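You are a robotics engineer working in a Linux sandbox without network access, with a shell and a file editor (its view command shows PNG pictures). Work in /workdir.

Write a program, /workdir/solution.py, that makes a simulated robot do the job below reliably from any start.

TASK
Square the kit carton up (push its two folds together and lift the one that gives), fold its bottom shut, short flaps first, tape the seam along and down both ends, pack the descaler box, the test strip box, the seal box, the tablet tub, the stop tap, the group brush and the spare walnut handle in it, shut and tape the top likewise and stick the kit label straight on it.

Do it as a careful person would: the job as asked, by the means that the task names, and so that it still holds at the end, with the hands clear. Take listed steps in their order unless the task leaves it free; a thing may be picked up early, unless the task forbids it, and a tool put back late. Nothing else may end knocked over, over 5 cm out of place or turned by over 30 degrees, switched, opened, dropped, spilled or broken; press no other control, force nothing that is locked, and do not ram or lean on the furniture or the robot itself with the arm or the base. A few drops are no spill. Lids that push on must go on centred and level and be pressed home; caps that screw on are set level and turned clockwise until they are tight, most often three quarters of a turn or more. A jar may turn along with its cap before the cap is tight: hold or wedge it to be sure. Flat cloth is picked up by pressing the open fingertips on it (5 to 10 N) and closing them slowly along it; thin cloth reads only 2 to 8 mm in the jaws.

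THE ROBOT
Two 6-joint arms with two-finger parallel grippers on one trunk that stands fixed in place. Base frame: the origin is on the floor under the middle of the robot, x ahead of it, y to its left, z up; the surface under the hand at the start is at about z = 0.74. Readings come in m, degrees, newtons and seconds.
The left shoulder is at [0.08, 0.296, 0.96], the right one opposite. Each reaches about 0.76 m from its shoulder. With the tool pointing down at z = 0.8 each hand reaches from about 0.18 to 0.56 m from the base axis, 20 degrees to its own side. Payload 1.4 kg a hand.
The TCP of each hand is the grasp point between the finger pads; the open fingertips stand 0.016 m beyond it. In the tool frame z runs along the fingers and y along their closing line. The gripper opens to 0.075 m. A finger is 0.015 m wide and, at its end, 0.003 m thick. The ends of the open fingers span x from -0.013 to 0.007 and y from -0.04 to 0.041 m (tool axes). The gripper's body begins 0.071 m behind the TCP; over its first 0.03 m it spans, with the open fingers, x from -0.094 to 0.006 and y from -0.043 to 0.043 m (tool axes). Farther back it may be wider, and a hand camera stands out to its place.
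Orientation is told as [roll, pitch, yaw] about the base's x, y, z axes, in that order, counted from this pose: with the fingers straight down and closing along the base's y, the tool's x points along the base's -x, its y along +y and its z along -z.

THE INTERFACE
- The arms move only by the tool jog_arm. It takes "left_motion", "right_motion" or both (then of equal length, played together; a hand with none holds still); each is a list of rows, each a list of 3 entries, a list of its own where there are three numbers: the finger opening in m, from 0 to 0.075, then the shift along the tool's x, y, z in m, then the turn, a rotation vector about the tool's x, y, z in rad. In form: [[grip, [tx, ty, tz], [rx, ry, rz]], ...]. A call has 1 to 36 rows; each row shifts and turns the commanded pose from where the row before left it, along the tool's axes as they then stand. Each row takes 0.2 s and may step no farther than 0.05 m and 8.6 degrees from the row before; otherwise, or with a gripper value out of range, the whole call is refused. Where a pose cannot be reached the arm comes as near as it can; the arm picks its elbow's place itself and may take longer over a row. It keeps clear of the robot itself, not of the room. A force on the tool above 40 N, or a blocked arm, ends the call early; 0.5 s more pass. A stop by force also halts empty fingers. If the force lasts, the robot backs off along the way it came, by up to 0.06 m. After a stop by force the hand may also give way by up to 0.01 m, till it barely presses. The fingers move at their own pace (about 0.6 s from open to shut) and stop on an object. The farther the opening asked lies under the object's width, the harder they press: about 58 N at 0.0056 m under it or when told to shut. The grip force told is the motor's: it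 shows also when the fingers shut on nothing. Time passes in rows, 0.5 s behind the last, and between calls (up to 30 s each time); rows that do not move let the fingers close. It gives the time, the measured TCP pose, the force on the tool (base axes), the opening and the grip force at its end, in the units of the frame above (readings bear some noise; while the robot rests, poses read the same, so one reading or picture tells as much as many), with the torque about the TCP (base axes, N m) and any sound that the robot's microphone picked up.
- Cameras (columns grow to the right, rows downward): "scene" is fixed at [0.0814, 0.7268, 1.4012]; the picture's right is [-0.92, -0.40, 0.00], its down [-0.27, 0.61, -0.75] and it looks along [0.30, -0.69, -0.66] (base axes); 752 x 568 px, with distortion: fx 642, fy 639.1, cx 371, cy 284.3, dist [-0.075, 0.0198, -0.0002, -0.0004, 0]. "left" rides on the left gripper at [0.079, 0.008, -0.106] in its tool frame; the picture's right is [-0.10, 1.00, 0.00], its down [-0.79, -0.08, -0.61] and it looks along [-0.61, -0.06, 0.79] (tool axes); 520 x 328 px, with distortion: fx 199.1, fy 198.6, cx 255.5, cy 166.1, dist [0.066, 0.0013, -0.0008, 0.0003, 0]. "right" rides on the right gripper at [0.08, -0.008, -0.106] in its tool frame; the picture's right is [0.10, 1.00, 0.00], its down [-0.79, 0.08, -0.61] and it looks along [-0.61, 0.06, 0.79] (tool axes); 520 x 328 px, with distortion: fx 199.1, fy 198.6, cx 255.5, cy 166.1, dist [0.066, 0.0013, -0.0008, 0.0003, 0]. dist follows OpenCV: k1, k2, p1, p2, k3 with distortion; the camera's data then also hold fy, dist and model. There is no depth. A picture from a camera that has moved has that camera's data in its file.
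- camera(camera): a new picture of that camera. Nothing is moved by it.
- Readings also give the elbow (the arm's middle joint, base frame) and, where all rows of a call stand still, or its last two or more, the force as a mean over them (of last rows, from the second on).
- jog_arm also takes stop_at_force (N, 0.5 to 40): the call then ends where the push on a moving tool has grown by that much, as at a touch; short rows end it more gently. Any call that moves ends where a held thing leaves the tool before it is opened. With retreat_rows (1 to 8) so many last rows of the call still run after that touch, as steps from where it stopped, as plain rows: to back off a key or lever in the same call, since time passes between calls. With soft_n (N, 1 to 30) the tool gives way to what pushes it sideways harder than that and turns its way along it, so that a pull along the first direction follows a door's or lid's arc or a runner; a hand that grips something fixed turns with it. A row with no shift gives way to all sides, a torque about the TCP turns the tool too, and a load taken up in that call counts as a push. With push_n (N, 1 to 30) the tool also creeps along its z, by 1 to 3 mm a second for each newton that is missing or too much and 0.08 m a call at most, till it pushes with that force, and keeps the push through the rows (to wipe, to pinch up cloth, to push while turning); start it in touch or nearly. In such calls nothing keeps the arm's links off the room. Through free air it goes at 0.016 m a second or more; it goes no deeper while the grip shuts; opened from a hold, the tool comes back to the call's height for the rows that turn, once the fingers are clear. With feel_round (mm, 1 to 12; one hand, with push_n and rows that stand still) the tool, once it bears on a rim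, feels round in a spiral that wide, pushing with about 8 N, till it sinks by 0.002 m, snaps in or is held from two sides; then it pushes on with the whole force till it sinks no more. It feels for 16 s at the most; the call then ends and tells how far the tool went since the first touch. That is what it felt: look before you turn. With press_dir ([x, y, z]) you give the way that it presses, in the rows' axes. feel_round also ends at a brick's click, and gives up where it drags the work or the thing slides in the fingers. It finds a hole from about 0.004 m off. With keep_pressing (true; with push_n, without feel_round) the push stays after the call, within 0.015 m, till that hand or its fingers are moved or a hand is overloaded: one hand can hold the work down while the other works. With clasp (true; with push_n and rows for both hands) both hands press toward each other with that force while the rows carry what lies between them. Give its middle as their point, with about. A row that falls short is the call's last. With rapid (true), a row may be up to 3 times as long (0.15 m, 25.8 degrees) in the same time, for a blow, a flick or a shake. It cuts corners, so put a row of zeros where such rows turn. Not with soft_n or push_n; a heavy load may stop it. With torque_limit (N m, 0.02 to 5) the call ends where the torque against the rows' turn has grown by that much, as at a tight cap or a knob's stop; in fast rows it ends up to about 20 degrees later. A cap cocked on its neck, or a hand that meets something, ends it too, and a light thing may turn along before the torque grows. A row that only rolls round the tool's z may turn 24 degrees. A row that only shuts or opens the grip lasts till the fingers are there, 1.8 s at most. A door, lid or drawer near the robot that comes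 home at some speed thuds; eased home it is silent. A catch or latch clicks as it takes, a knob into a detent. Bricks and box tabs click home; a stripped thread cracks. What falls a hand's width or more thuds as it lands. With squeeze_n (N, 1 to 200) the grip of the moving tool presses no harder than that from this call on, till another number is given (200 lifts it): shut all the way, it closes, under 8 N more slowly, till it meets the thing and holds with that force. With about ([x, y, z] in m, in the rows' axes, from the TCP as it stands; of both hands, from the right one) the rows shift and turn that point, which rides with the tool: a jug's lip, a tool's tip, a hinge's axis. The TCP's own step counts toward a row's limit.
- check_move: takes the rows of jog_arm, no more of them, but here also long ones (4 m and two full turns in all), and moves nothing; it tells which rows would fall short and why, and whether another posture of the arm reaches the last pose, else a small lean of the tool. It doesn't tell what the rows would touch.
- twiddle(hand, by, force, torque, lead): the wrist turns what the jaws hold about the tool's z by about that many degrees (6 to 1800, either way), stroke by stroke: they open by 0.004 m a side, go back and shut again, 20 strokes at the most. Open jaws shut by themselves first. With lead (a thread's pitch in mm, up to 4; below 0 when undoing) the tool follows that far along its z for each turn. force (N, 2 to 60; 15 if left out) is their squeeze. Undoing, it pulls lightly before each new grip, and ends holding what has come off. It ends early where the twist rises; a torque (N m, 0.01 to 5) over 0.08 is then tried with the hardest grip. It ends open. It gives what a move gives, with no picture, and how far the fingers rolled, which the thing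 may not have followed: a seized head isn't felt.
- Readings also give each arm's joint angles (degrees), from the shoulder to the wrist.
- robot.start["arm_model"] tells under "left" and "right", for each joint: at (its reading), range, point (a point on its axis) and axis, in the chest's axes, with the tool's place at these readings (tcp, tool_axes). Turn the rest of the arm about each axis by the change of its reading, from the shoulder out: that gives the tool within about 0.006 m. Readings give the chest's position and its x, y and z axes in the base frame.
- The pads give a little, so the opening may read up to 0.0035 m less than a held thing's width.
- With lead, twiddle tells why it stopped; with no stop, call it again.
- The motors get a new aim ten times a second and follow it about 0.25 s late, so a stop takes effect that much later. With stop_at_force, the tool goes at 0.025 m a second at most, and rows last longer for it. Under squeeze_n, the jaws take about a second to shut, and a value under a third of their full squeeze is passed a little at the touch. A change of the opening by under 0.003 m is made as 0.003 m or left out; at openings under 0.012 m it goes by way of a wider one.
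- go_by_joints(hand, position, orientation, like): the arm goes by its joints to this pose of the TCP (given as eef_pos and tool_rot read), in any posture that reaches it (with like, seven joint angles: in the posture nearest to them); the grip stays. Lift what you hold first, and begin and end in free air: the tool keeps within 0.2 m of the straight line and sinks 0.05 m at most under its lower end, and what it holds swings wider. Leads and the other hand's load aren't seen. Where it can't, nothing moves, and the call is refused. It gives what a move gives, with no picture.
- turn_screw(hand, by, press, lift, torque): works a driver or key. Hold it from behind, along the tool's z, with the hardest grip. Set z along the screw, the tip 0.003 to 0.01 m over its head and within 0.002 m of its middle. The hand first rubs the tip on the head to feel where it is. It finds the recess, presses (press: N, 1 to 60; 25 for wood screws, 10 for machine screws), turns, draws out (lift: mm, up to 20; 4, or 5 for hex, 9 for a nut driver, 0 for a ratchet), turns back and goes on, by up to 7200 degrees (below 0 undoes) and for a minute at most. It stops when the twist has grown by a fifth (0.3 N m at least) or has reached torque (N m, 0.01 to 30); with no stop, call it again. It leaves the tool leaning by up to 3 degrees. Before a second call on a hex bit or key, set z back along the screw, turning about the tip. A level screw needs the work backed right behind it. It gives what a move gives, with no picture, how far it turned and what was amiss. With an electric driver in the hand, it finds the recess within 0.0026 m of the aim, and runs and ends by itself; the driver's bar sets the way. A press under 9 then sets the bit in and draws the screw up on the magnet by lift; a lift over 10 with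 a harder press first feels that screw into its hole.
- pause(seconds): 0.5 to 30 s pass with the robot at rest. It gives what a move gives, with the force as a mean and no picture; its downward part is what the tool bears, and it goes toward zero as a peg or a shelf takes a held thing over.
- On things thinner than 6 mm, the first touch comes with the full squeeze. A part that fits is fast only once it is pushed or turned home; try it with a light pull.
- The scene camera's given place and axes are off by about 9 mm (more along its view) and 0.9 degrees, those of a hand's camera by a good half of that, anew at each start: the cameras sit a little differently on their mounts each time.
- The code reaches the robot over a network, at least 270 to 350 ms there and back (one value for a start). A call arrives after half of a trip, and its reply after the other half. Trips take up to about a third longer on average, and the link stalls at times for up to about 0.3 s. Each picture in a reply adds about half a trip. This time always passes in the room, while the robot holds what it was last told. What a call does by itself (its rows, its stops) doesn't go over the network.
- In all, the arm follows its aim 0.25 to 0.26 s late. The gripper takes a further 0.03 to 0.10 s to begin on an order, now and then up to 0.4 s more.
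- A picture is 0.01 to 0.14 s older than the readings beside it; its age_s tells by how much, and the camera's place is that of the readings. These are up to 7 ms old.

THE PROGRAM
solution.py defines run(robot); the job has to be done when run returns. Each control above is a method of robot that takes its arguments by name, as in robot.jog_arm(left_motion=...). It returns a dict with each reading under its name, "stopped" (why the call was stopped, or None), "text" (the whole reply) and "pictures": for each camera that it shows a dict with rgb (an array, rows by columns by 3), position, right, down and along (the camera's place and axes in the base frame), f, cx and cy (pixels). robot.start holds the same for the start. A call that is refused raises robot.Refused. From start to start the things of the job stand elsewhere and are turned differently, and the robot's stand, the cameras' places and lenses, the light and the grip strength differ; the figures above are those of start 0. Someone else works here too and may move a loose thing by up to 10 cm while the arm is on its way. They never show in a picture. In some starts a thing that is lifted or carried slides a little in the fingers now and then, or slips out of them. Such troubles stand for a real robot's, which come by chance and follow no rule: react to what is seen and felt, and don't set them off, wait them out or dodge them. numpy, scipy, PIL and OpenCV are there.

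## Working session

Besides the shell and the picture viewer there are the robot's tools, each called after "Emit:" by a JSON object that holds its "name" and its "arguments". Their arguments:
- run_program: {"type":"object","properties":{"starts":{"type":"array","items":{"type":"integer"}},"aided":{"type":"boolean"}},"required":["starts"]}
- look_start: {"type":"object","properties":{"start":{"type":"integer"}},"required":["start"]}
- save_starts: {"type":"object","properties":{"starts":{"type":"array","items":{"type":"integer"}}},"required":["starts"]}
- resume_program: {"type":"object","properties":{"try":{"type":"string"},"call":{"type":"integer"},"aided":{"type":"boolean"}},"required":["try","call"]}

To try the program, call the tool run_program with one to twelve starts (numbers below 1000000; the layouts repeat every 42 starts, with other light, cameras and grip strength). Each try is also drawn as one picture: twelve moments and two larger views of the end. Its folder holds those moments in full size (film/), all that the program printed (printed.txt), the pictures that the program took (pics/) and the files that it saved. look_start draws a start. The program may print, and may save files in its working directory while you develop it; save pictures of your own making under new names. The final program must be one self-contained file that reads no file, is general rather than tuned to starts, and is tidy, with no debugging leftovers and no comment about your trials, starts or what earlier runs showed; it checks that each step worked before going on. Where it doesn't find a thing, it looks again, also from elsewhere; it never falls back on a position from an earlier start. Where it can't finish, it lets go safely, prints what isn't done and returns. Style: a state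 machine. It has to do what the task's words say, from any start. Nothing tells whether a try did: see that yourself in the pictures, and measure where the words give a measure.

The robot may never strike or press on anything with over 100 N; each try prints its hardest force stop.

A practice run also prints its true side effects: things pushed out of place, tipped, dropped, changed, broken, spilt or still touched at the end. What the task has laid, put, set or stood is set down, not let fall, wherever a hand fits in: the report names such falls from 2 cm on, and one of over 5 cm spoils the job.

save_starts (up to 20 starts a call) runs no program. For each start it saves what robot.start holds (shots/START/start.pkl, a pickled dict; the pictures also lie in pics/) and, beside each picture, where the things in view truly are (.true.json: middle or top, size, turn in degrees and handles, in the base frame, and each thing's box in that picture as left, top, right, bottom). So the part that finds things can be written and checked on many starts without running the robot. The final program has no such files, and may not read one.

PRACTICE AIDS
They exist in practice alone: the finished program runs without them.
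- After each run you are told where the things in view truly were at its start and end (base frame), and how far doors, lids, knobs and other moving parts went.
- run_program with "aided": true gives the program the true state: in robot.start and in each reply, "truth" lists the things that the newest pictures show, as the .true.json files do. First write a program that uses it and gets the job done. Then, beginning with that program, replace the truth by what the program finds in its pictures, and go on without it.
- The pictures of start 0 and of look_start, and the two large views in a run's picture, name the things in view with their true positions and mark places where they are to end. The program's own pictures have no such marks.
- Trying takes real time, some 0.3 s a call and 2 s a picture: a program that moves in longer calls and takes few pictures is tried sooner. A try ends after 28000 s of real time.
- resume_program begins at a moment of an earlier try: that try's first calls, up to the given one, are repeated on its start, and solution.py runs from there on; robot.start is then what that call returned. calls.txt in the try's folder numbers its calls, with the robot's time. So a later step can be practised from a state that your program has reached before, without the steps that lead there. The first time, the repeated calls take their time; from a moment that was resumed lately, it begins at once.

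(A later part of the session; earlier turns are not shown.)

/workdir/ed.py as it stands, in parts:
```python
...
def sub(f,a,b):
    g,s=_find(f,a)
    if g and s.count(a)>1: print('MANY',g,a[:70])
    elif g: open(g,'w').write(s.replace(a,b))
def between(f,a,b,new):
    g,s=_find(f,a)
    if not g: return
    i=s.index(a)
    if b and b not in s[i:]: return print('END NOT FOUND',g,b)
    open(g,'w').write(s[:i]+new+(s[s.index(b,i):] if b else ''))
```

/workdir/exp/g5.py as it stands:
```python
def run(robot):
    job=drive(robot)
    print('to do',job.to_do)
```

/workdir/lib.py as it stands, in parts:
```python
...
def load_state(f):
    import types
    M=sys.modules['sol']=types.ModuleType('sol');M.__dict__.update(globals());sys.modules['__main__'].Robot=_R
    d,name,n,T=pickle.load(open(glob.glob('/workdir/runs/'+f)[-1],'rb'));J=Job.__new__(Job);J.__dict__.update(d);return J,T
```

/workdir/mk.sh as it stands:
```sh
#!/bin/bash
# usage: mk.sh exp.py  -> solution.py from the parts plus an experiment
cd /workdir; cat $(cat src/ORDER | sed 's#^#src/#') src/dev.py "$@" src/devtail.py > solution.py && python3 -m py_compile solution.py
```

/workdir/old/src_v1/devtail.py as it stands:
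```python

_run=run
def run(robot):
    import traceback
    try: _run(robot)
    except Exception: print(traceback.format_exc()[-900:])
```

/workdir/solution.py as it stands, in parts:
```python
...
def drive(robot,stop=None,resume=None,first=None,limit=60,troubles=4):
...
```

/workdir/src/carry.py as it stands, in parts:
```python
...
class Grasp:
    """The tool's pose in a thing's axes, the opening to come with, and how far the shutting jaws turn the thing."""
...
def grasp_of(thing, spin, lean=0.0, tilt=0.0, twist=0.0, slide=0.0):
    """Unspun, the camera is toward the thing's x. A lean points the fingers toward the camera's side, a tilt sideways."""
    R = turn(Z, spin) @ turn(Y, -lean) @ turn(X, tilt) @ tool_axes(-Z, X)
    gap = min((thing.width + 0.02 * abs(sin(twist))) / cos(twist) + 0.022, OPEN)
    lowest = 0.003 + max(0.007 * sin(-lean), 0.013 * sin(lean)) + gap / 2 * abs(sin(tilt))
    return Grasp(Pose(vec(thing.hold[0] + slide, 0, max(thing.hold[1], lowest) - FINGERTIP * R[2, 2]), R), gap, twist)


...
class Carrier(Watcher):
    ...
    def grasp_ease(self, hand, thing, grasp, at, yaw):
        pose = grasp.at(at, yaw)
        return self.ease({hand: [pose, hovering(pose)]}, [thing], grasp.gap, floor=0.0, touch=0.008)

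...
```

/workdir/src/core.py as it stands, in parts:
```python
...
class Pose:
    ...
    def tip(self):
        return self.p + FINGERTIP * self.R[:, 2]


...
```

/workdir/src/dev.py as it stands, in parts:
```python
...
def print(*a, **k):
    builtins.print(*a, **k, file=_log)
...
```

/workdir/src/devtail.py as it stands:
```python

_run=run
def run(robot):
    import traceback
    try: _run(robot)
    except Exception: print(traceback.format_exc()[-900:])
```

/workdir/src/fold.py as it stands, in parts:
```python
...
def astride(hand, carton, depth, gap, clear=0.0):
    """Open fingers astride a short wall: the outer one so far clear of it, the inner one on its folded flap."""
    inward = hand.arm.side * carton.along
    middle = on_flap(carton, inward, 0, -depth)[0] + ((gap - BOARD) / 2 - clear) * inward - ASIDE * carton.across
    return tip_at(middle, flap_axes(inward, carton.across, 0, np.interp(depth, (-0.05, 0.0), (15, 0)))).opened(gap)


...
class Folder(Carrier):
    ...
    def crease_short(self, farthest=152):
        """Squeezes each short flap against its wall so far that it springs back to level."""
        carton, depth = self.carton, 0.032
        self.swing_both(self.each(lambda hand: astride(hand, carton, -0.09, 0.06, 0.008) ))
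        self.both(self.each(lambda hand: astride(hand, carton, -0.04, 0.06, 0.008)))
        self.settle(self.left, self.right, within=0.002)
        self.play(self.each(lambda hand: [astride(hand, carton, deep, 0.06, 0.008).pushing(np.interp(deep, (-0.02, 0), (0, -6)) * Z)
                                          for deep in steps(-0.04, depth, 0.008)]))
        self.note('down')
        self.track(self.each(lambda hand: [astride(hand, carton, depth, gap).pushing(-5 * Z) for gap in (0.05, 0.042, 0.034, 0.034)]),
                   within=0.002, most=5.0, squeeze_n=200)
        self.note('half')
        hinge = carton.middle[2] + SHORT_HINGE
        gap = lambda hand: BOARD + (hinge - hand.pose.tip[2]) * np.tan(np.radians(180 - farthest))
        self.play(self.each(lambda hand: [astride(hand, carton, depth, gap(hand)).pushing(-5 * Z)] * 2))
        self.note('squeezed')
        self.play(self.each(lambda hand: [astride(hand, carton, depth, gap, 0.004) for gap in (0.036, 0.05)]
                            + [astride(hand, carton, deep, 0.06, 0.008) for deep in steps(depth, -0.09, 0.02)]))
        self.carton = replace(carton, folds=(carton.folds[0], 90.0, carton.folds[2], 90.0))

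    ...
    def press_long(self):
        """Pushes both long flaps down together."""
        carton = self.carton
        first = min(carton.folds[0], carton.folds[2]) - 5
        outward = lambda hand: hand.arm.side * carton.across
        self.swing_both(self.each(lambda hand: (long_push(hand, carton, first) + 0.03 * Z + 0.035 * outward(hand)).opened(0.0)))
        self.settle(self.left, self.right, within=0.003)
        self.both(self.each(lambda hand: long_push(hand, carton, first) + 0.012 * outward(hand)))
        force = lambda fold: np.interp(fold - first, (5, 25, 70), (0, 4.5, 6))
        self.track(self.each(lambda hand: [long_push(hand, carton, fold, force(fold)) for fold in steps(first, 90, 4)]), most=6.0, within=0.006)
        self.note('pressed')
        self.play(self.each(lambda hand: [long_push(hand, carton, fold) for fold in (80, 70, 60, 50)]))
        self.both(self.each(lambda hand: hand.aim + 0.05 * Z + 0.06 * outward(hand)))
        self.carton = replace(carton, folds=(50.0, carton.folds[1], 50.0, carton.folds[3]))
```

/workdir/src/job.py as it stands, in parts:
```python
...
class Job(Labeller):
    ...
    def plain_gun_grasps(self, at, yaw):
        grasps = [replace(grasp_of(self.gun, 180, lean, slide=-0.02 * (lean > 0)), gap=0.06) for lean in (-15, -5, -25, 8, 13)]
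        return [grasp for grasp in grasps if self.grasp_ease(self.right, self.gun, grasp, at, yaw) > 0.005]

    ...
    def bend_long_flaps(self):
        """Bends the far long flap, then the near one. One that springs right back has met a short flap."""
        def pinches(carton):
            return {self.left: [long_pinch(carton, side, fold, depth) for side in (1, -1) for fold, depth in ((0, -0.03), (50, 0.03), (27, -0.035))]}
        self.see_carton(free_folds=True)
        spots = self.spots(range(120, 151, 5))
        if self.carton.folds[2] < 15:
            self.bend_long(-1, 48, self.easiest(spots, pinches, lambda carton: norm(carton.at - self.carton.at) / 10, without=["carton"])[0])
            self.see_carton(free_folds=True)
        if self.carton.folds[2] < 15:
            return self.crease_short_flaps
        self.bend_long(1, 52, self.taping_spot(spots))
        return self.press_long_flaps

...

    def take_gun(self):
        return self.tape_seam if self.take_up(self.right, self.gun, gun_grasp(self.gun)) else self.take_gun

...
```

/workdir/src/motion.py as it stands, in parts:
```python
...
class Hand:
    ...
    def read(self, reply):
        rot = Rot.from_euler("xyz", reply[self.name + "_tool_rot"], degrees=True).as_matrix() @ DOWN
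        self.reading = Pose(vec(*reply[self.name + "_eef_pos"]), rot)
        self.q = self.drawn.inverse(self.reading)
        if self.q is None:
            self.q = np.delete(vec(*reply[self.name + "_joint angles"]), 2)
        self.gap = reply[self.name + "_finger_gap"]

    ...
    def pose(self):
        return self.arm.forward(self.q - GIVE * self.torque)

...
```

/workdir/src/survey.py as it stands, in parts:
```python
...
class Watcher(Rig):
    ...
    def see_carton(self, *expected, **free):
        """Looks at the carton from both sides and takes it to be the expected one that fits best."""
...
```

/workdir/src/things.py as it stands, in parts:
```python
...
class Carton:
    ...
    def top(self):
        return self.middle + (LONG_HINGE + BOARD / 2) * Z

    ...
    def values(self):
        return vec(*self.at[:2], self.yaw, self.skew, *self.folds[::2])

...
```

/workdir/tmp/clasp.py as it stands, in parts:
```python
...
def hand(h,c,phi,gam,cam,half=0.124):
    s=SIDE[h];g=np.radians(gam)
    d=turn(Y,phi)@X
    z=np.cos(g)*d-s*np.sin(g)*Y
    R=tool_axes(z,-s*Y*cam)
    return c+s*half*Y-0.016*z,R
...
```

```bash
cd /workdir && cat lib.py | head -80; ls runs/081_start16 | head -30; W=150 ./lg.sh 081 16 | head -30; cat ed.py lg.sh d.sh
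```

```text
import pickle,sys,time,json,glob,os
for _f in open('/workdir/src/ORDER').read().split(): exec(open(f'/workdir/src/{_f}').read())
np.set_printoptions(suppress=True,linewidth=200,precision=3)
def load_pics(f):
    out=[]
    for d in pickle.load(open(f,'rb')):
        p=Picture.__new__(Picture);p.__dict__.update(d);out.append(p)
    return out
def recs(run):
    f=open(run+'/rec.pkl','rb');o=[]
    while 1:
        try:o.append(pickle.load(f))
        except EOFError:return o
def truths(run,upto=10**9):
    T={}
    for r in recs(run):
        if r['n']<=upto: T.update({t['name']:t for t in r.get('truth',[])})
    return T
def save(name,im): cv2.imwrite(f'/workdir/tmp/{name}.png',np.ascontiguousarray(im[...,::-1]).astype(np.uint8))
def old_survey(s):
    run=f'/workdir/runs/069_start{s}';Rr=[r for r in recs(run)];P=[]
    for d in pickle.load(open(run+'/survey.pkl','rb')):
        shot=dict(rgb=d['rgb'],f=d['focus'][0],fy=d['focus'][1],cx=d['centre'][0],cy=d['centre'][1],dist=d['dist'],position=d['place'],right=d['axes'][:,0],down=d['axes'][:,1],along=d['axes'][:,2])
        H={h:Hand(h,Rr[1]) for h in HANDS};h=None
        if d['name']!='scene':
            h=H[d['name']];R=d['axes']@d['mount'][1].T;h.reading=Pose(d['place']-R@d['mount'][0],R);h.q=d['q']
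        p=Picture(shot,h)
        for o in H.values():
            if o is not h:
                if o.name=='left' or h is None or True: m,r=o.balls(o.arm.solve(Pose(vec(0.27,0.42*o.arm.side,0.99),DOWN)));p.hide(m[0],r)
        P.append(p)
    for n in('scene','left','right'):
        t=table_tone([p for p in P if p.name==n])
        for p in P:
            if p.name==n: classify(p,t)
    return P,truths(run,101)
COL=np.array([(120,200,160),(0,100,0),(0,60,255),(255,255,0),(255,120,0),(170,130,80),(150,150,0),(255,170,120),(255,0,0),(110,40,20),(0,0,0),(255,255,255),(160,160,160),(90,0,90)],np.uint8)
class _R: pass
def fake(s,cls=None):
    """a job that knows layout s from truth"""
    sys.path.insert(0,'/workdir');from lay import things
    r=_R();r.start=pickle.load(open(f'/workdir/shots/{s}/start.pkl','rb'));J=(cls or Folder)(r);T=things(s)
    c=T['kit carton'];J.carton=Carton(on_table(c['centre']),c['yaw'])
    for t,n in [(J.gun,'blue tape gun'),(J.label,'kit label'),(J.leaflet,'leaflet')]+[(t,t.name) for t in J.items]:
        if n in T: t.at=on_table(T[n].get('handles',[T[n]['centre']])[0]);t.yaw=T[n]['yaw']
    nx={1:.23,2:.23,6:.28,8:.135,14:.23,16:.145}.get(s,.2);J.edges=(vec(nx,-.72),vec(nx+.68,.54))
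    return J
def fake2(s):
    J=fake(s,Job);c=J.carton
    if J.gun.at is None: J.gun.at=on_table((J.label.at[0]-0.3,min(c.at[1]-0.43,-0.42)));J.gun.yaw=0
    nx=J.edges[0][0] if s in(1,2,6,8,14,16) else min(J.label.at[0]-0.41,0.28);J.edges=(vec(nx,-.75),vec(nx+.68,.54))
    if J.leaflet.at is None: J.leaflet.at=on_table((nx+.6,.06));J.leaflet.yaw=-90
    return J
def draw(J,zones=()):
    im=np.full((270,420,3),255,np.uint8);px=lambda P:np.int32(np.c_[180-P[:,1]*300,280-P[:,0]*300])
    hull=lambda b:cv2.convexHull(px(rim(b)))
    cv2.rectangle(im,*px(np.array(J.edges)).tolist(),(200,240,220),-1)
    cv2.fillPoly(im,[hull(J.carton.block())],(210,170,120))
    for z in zones: cv2.polylines(im,[hull(z)],True,(150,150,150))
    for t,col in zip(J.items+[J.label,J.gun,J.leaflet],[(0,130,0),(255,120,0),(220,220,0),(0,80,255),(255,0,0),(0,0,0),(130,50,30),(180,180,180),(60,120,200),(220,220,220)]):
        if t.at is not None: cv2.fillPoly(im,[hull(t.block())],col)
    return im
def load_see(f):
    d=pickle.load(open(f,'rb'));P=[]
    for q in d['pics']:
        p=Picture.__new__(Picture);p.__dict__.update(q);P.append(p)
    d['pics']=P
    if 'got' in d: d['got']=Carton(**d['got']);d['expected']=[Carton(**e) for e in d['expected']]
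    return d
def overlay(p,parts,col=(255,0,0),im=None,z=2):
    if im is None:
        im=cv2.resize(p.rgb,None,fx=z,fy=z,interpolation=cv2.INTER_CUBIC);h=cv2.resize(p.hidden,None,fx=z,fy=z,interpolation=cv2.INTER_NEAREST);im[h>0]//=2
    for part in parts: cv2.polylines(im,[cv2.convexHull(np.int32(((p.project(part)[0]+.5)*z-.5)*16))],True,col,1,cv2.LINE_AA,4)
    return im
def cerr(c,T):
    W=np.array([p[0] for p in c.panels()[::3]]);E=[]
    for n in ('kit carton','kit carton left wall','kit carton right wall','kit carton back wall'):
        if n in T: d=W-T[n]['centre'];E.append(d[norm(d).argmin()]*1000)
    return np.array(E)
def load_state(f):
calls.txt
film
film.png
log.txt
pics
printed.txt
rec.pkl
see_174.pkl
see_254.pkl
see_333.pkl
solution.py
spot_116.pkl
spot_130.pkl
spot_142.pkl
spot_154.pkl
spot_166.pkl
spot_189.pkl
spot_204.pkl
spot_218.pkl
spot_232.pkl
spot_246.pkl
spot_269.pkl
spot_283.pkl
spot_297.pkl
spot_311.pkl
spot_325.pkl
spot_349.pkl
spot_363.pkl
spot_377.pkl
spot_392.pkl
== 0 0s survey
edges (array([ 0.145, -0.755]), array([0.825, 0.535])) bench [  0.42   0.14 -90.  ] [  0.316  -0.034 -80.25    2.   ] f0 err [-3  0  0] max 3 ['0,0,0'
== 101 146s clear
116 spot tape gun True q0.68 -3,1,1
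116 took False r z[-0.2  0.  -1. ] tw0 gap75
130 spot tape gun True q0.69 -3,1,0
130 took False r z[-0.2  0.  -1. ] tw0 gap75
142 spot tape gun True q0.68 -3,1,1
142 took False r z[-0.2  0.  -1. ] tw0 gap75
154 spot tape gun True q0.68 -2,1,1
154 took False r z[-0.2  0.  -1. ] tw0 gap75
166 spot tape gun True q0.68 -2,1,-0
166 took False r z[-0.2  0.  -1. ] tw0 gap75
Trouble in clear: the tape gun could not be picked up
== 166 230s recover
174 SEE q0.87 n3 [  0.317  -0.035 -80.25    1.   ] f0 err [-3 -2 -2] max 5 C[0.32, -0.033, 0.742] y-81 t0 th=2 
== 174 240s clear
189 spot tape gun True q0.68 -3,1,1
189 took False r z[-0.2  0.  -1. ] tw0 gap75
204 spot tape gun True q0.68 -3,1,0
204 took False r z[-0.2  0.  -1. ] tw0 gap75
218 spot tape gun True q0.68 -3,1,0
218 took False r z[-0.2  0.  -1. ] tw0 gap75
232 spot tape gun True q0.69 -2,1,0
232 took False r z[-0.2  0.  -1. ] tw0 gap75
246 spot tape gun True q0.69 -3,1,0
246 took False r z[-0.2  0.  -1. ] tw0 gap75
Trouble in clear: the tape gun could not be picked up
== 246 324s recover
254 SEE q0.87 n3 [  0.317  -0.035 -80.25    1.   ] f0 err [-3 -2 -2] max 5 C[0.32, -0.033, 0.742] y-81 t0 th=2 
import glob
def _find(f,a):
    f=f.replace('src/','').replace('.py','')
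    for g in ['/workdir/src/'+f+'.py']+glob.glob('/workdir/src/*.py'):
        s=open(g).read()
        if a in s: return g,s
    print('NOT FOUND',f,a[:70]);return None,None
def sub(f,a,b):
    g,s=_find(f,a)
    if g and s.count(a)>1: print('MANY',g,a[:70])
    elif g: open(g,'w').write(s.replace(a,b))
def between(f,a,b,new):
    g,s=_find(f,a)
    if not g: return
    i=s.index(a)
    if b and b not in s[i:]: return print('END NOT FOUND',g,b)
    open(g,'w').write(s[:i]+new+(s[s.index(b,i):] if b else ''))
#!/bin/bash
# lg.sh RUN START [from call] [to call]: log without routine lines
awk -v a=${3:-0} -v b=${4:-99999} '{n=($1=="=="?$2:$1)} n+0>0{cur=n+0} cur>=a && cur<=b' /workdir/runs/$1_start$2/log.txt | grep -vE "${X:-conf .* True|took True| set \[|pin -?0}" | cut -c1-${W:-150}
#!/bin/bash
# d.sh START [from-state]: short dry-run log
cd /workdir; python3 dry.py $1 v | sed -n "1p;/ ${2:-survey}\$/,\$p" | grep -E "^==|!!|took|Error|File|Trouble|calls" | cut -c1-${W:-130} | awk '/^==/{printf "%s:%s ",$2,$4;next}{print}'; echo
```

```bash
cd /workdir && sed -n 80,120p lib.py; python3 - <<'E'
from ed import *
sub('job','''        grasps = [replace(grasp_of(self.gun, 180, lean, slide=-0.02 * (lean > 0)), gap=0.06) for lean in (-15, -5, -25, 8, 13)]
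''','''        """Grasps with the camera behind the gun. Those that lean over its roll hold the handle higher up."""
        grasps = [grasp_of(self.gun, 180, lean, slide=-0.008 * (lean > 0)) for lean in (-15, -5, -25, 8, 13, 18)]
        grasps = [Grasp(grasp.pose + 0.011 * (grasp.pose.R[0, 2] < 0) * Z, 0.06) for grasp in grasps]
''')
sub('fold','astride(hand, carton, -0.09, 0.06, 0.008) ))','astride(hand, carton, -0.09, 0.06, 0.008)))')
E
python3 - <<'E'
exec(open('/workdir/lib.py').read())
J,T=load_state('081_start16/state_101*')
g=J.gun
for lean in (-15,-5,8,13,18):
    gr=grasp_of(g,180,lean,slide=-0.008*(lean>0));print(lean,gr.pose.R[:,2]);gr=Grasp(gr.pose+0.011*(gr.pose.R[0,2]<0)*Z,0.06)
    print(round(J.grasp_ease(J.right,g,gr,g.at,g.yaw)*1000,1))
print(len(J.plain_gun_grasps(g.at,g.yaw)))
E
```

```text
def load_state(f):
    import types
    M=sys.modules['sol']=types.ModuleType('sol');M.__dict__.update(globals());sys.modules['__main__'].Robot=_R
    d,name,n,T=pickle.load(open(glob.glob('/workdir/runs/'+f)[-1],'rb'));J=Job.__new__(Job);J.__dict__.update(d);return J,T
-15 [ 0.259 -0.    -0.966]
-19.6
-5 [ 0.087 -0.    -0.996]
-26.4
8 [-0.139  0.    -0.99 ]
-6.8
13 [-0.225  0.    -0.974]
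5.4
18 [-0.309  0.    -0.951]
17.4
2
```

```bash
cd /workdir && cat > exp/g6.py <<'E'
def run(robot):
    job=drive(robot,resume={0:('081',314),2:('081',289),9:('081',331)},stop='take_gun',troubles=2,limit=10)
E
./mk.sh exp/g6.py; ls runs/081_start0/state_314* runs/081_start2/state_289*; python3 -c "import ast;ast.parse(open('solution.py').read())"
```

```text
runs/081_start0/state_314_fold_short_flaps.pkl
runs/081_start2/state_289_fold_short_flaps.pkl
```

Emit:
{"name": "resume_program", "arguments": {"try": "081_start0", "call": 314, "aided": true}}

```text
start 0: the program ran to its end; ended at 789 s after 125 calls; force stops 0; side effects: none; picture: runs/082_start0/film.png
truly, at the start (base frame, m): kit carton middle [0.352, -0.067, 0.742], turned -66.0 degrees; descaler box middle [0.262, 0.214, 0.757], turned -39.0 degrees; kit carton inside top [0.312, -0.085, 0.828], turned -66.0 degrees; test strip box middle [0.357, 0.268, 0.751], turned -107.0 degrees; seal box middle [0.423, 0.145, 0.753], turned 42.0 degrees; tablet tub middle [0.425, 0.407, 0.759], turned -164.0 degrees; stop tap middle [0.521, 0.198, 0.758], turned -175.0 degrees; group brush middle [0.493, 0.308, 0.755], turned 4.0 degrees; spare walnut handle middle [0.554, 0.057, 0.754], turned 116.0 degrees; kit label middle [0.622, -0.262, 0.815], turned -102.0 degrees; kit carton front bottom flap middle [0.267, -0.105, 0.742], turned to 0.0 degrees (shut 90.0, open 0.0); kit carton left bottom flap middle [0.256, -0.071, 0.749], turned to 0.0 degrees (shut 90.0, open 0.0); kit carton left wall middle [0.338, -0.034, 0.749], turned to 2.0 degrees (shut 90.0, open 0.0); kit carton back bottom flap middle [0.336, -0.26, 0.752], turned to 0.0 degrees (shut 90.0, open 0.0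); kit carton back wall middle [0.421, -0.222, 0.752], turned to 178.0 degrees (shut 90.0, open 0.0); kit carton left top flap middle [0.42, 0.002, 0.749], turned to 0.0 degrees (shut 90.0, open 0.0)
truly, at the end (base frame, m): kit carton middle [0.433, -0.11, 0.876], turned -24.0 degrees; descaler box middle [0.337, 0.442, 0.757], turned 0.0 degrees; test strip box middle [0.232, 0.393, 0.751], turned 90.0 degrees; seal box middle [0.246, 0.306, 0.753], turned -90.0 degrees; tablet tub middle [0.232, 0.485, 0.76], turned 16.0 degrees; stop tap middle [0.456, 0.486, 0.758], turned 90.0 degrees; group brush middle [0.35, 0.501, 0.755], turned 0.0 degrees; spare walnut handle middle [0.518, 0.455, 0.754], turned -89.0 degrees; kit label middle [0.622, -0.262, 0.815], turned -102.0 degrees; kit carton front bottom flap middle [0.446, -0.081, 0.956], turned to 48.5 degrees (shut 90.0, open 0.0); kit carton left bottom flap middle [0.397, 0.0, 0.925], turned to 88.0 degrees (shut 90.0, open 0.0); kit carton right bottom flap middle [0.541, -0.063, 0.925], turned to 88.1 degrees (shut 90.0, open 0.0); kit carton left wall middle [0.358, 0.018, 0.876], turned to 88.9 degrees (shut 90.0, open 0.0); kit carton back bottom flap middle [0.493, 0.018, 0.956], turned to 47.4 degrees (shut 90.0, open 0.0); kit carton front top flap middle [0.433, -0.109, 0.783], turned to 1.0 degrees (shut 90.0, open 0.0); kit carton right wall middle [0.581, -0.081, 0.876], turned to 88.9 degrees (shut 90.0, open 0.0)
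truly, parts that move: kit carton front bottom flap turns from 90 (shut) to 0 (open) degrees: 0 at the start, 0 to 90.1 on the way, 48.5 at the end; kit carton left bottom flap turns from 90 (shut) to 0 (open) degrees: 0 at the start, -0.8 to 154.2 on the way, 88 at the end; kit carton left wall turns from 90 (shut) to 0 (open) degrees: 2 at the start, 2 to 135 on the way, 88.9 at the end; kit carton back bottom flap turns from 90 (shut) to 0 (open) degrees: 0 at the start, -1.8 to 90.1 on the way, 47.4 at the end; kit carton back wall turns from 90 (shut) to 0 (open) degrees: 178 at the start, 45 to 178 on the way, 91.1 at the end; kit carton left top flap turns from 90 (shut) to 0 (open) degrees: 0 at the start, 0 to 3.5 on the way, 1.2 at the end; kit carton back top flap turns from 90 (shut) to 0 (open) degrees: 0 at the start, 0 to 1.6 on the way, 1.6 at the end; kit carton front top flap turns from 90 (shut) to 0 (open) degrees: 0 at the start, 0 to 1.4 on the way, 1 at the end
```

```bash
cd /workdir && W=170 ./lg.sh 082 0
```

```text
== 314 570s fold_short_flaps
323 589s steer  y-54 t90 th=90 
329 SEE q0.93 n3 370 44 y-56 s85 f0/0 err [-1  4  1] max 12 y-54 t90 th=90 
!! reach 330 right 6 7 -50.0 [ 0.416 -0.065  1.06 ] None
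!! reach 331 right 0 4 -8.4 [ 0.416 -0.065  1.046] [28. 44. 27. 96. 73. -4.]
335 618s fold_short  y-55 t90 th=88 lb=86 rb=74 
== 335 618s crease_short_flaps
341 SEE q0.93 n3 347 33 y-56 s90 f0/0 err [-2  5  1] max 7 y-55 t90 th=88 lb=86 rb=74 
346 down -101 -45 -37 g60 | 101 -48 -39 g60 |  th=88 lb=132 rb=126 
352 half -108 -46 -32 g34 | 105 -48 -38 g34 |  th=88 lb=137 rb=141 
353 squeezed -115 -48 -32 g19 | 112 -47 -36 g24 |  th=88 lb=154 rb=152 
354 651s crease_short  y-54 t90 th=88 lb=87 rb=88 
== 354 651s bend_long_flaps
360 SEE q0.93 n3 343 35 y-54 s90 f2/-4 err [-3  3  1] max 5 y-54 t90 th=88 lb=87 rb=88 
371 680s bend_long  y-51 t90 th=88 bb=24 lb=87 rb=88 
377 SEE q0.93 n3 357 39 y-50 s90 f4/20 err [-5  3  1] max 7 y-51 t90 th=88 bb=24 lb=87 rb=88 
!! reach 391 left 2 3 -50.0 [ 0.452 -0.034  1.047] None
392 716s bend_long  y-35 t90 th=91 bb=18 fb=22 lb=87 rb=88 
== 392 716s press_long_flaps
398 SEE q0.92 n3 473 -19 y-35 s90 f17/16 err [0 3 1] max 4 y-35 t90 th=91 bb=18 fb=22 lb=87 
411 pressed -39 24 5 g0 | 39 -25 3 g0 |  th=92 bb=90 fb=90 lb=90 rb=90 
413 749s press_long  y-30 t90 th=90 bb=46 fb=46 lb=87 rb=88 
== 413 749s press_long_flaps
419 SEE q0.93 n3 468 -23 y-30 s90 f31/45 err [-3  4  1] max 6 y-30 t90 th=90 bb=46 fb=46 lb=87 rb=88 
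431 pressed -36 25 10 g0 | 36 -24 5 g0 |  th=92 bb=87 fb=88 lb=90 rb=90 
433 780s press_long  y-24 t90 th=89 bb=47 fb=48 lb=88 rb=88 
== 433 780s press_long_flaps
439 SEE q0.95 n3 468 -28 y-24 s90 f74/50 err [-1  3  1] max 4 y-24 t90 th=89 bb=47 fb=48 lb=88 rb=88 
== 439 787s take_gun
```

```bash
cd /workdir && python3 - <<'E'
from ed import *
sub('fold','''        """Pushes both long flaps down together."""''','''        """Pushes both long flaps down together; returns whether they went all the way."""''')
sub('fold','''        self.note('pressed')
''','''        self.note('pressed')
        down = max(hand.pose.tip[2] for hand in self.hands.values()) < carton.top[2] + 0.014
''')
sub('fold','''        self.carton = replace(carton, folds=(50.0, carton.folds[1], 50.0, carton.folds[3]))''','''        self.carton = replace(carton, folds=(47.0, carton.folds[1], 47.0, carton.folds[3]))
        return down''')
between('job','''        self.see_carton(free_folds=True)
        if min(self.carton.folds[::2]) > 38:''','''    def take_gun''','''        self.see_carton(free_folds=True)
        if not self.press_long():
            return self.press_long_flaps
        self.see_carton()
        return self.take_gun

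''')
E
./mk.sh exp/g5.py
```

```text
(no output)
```

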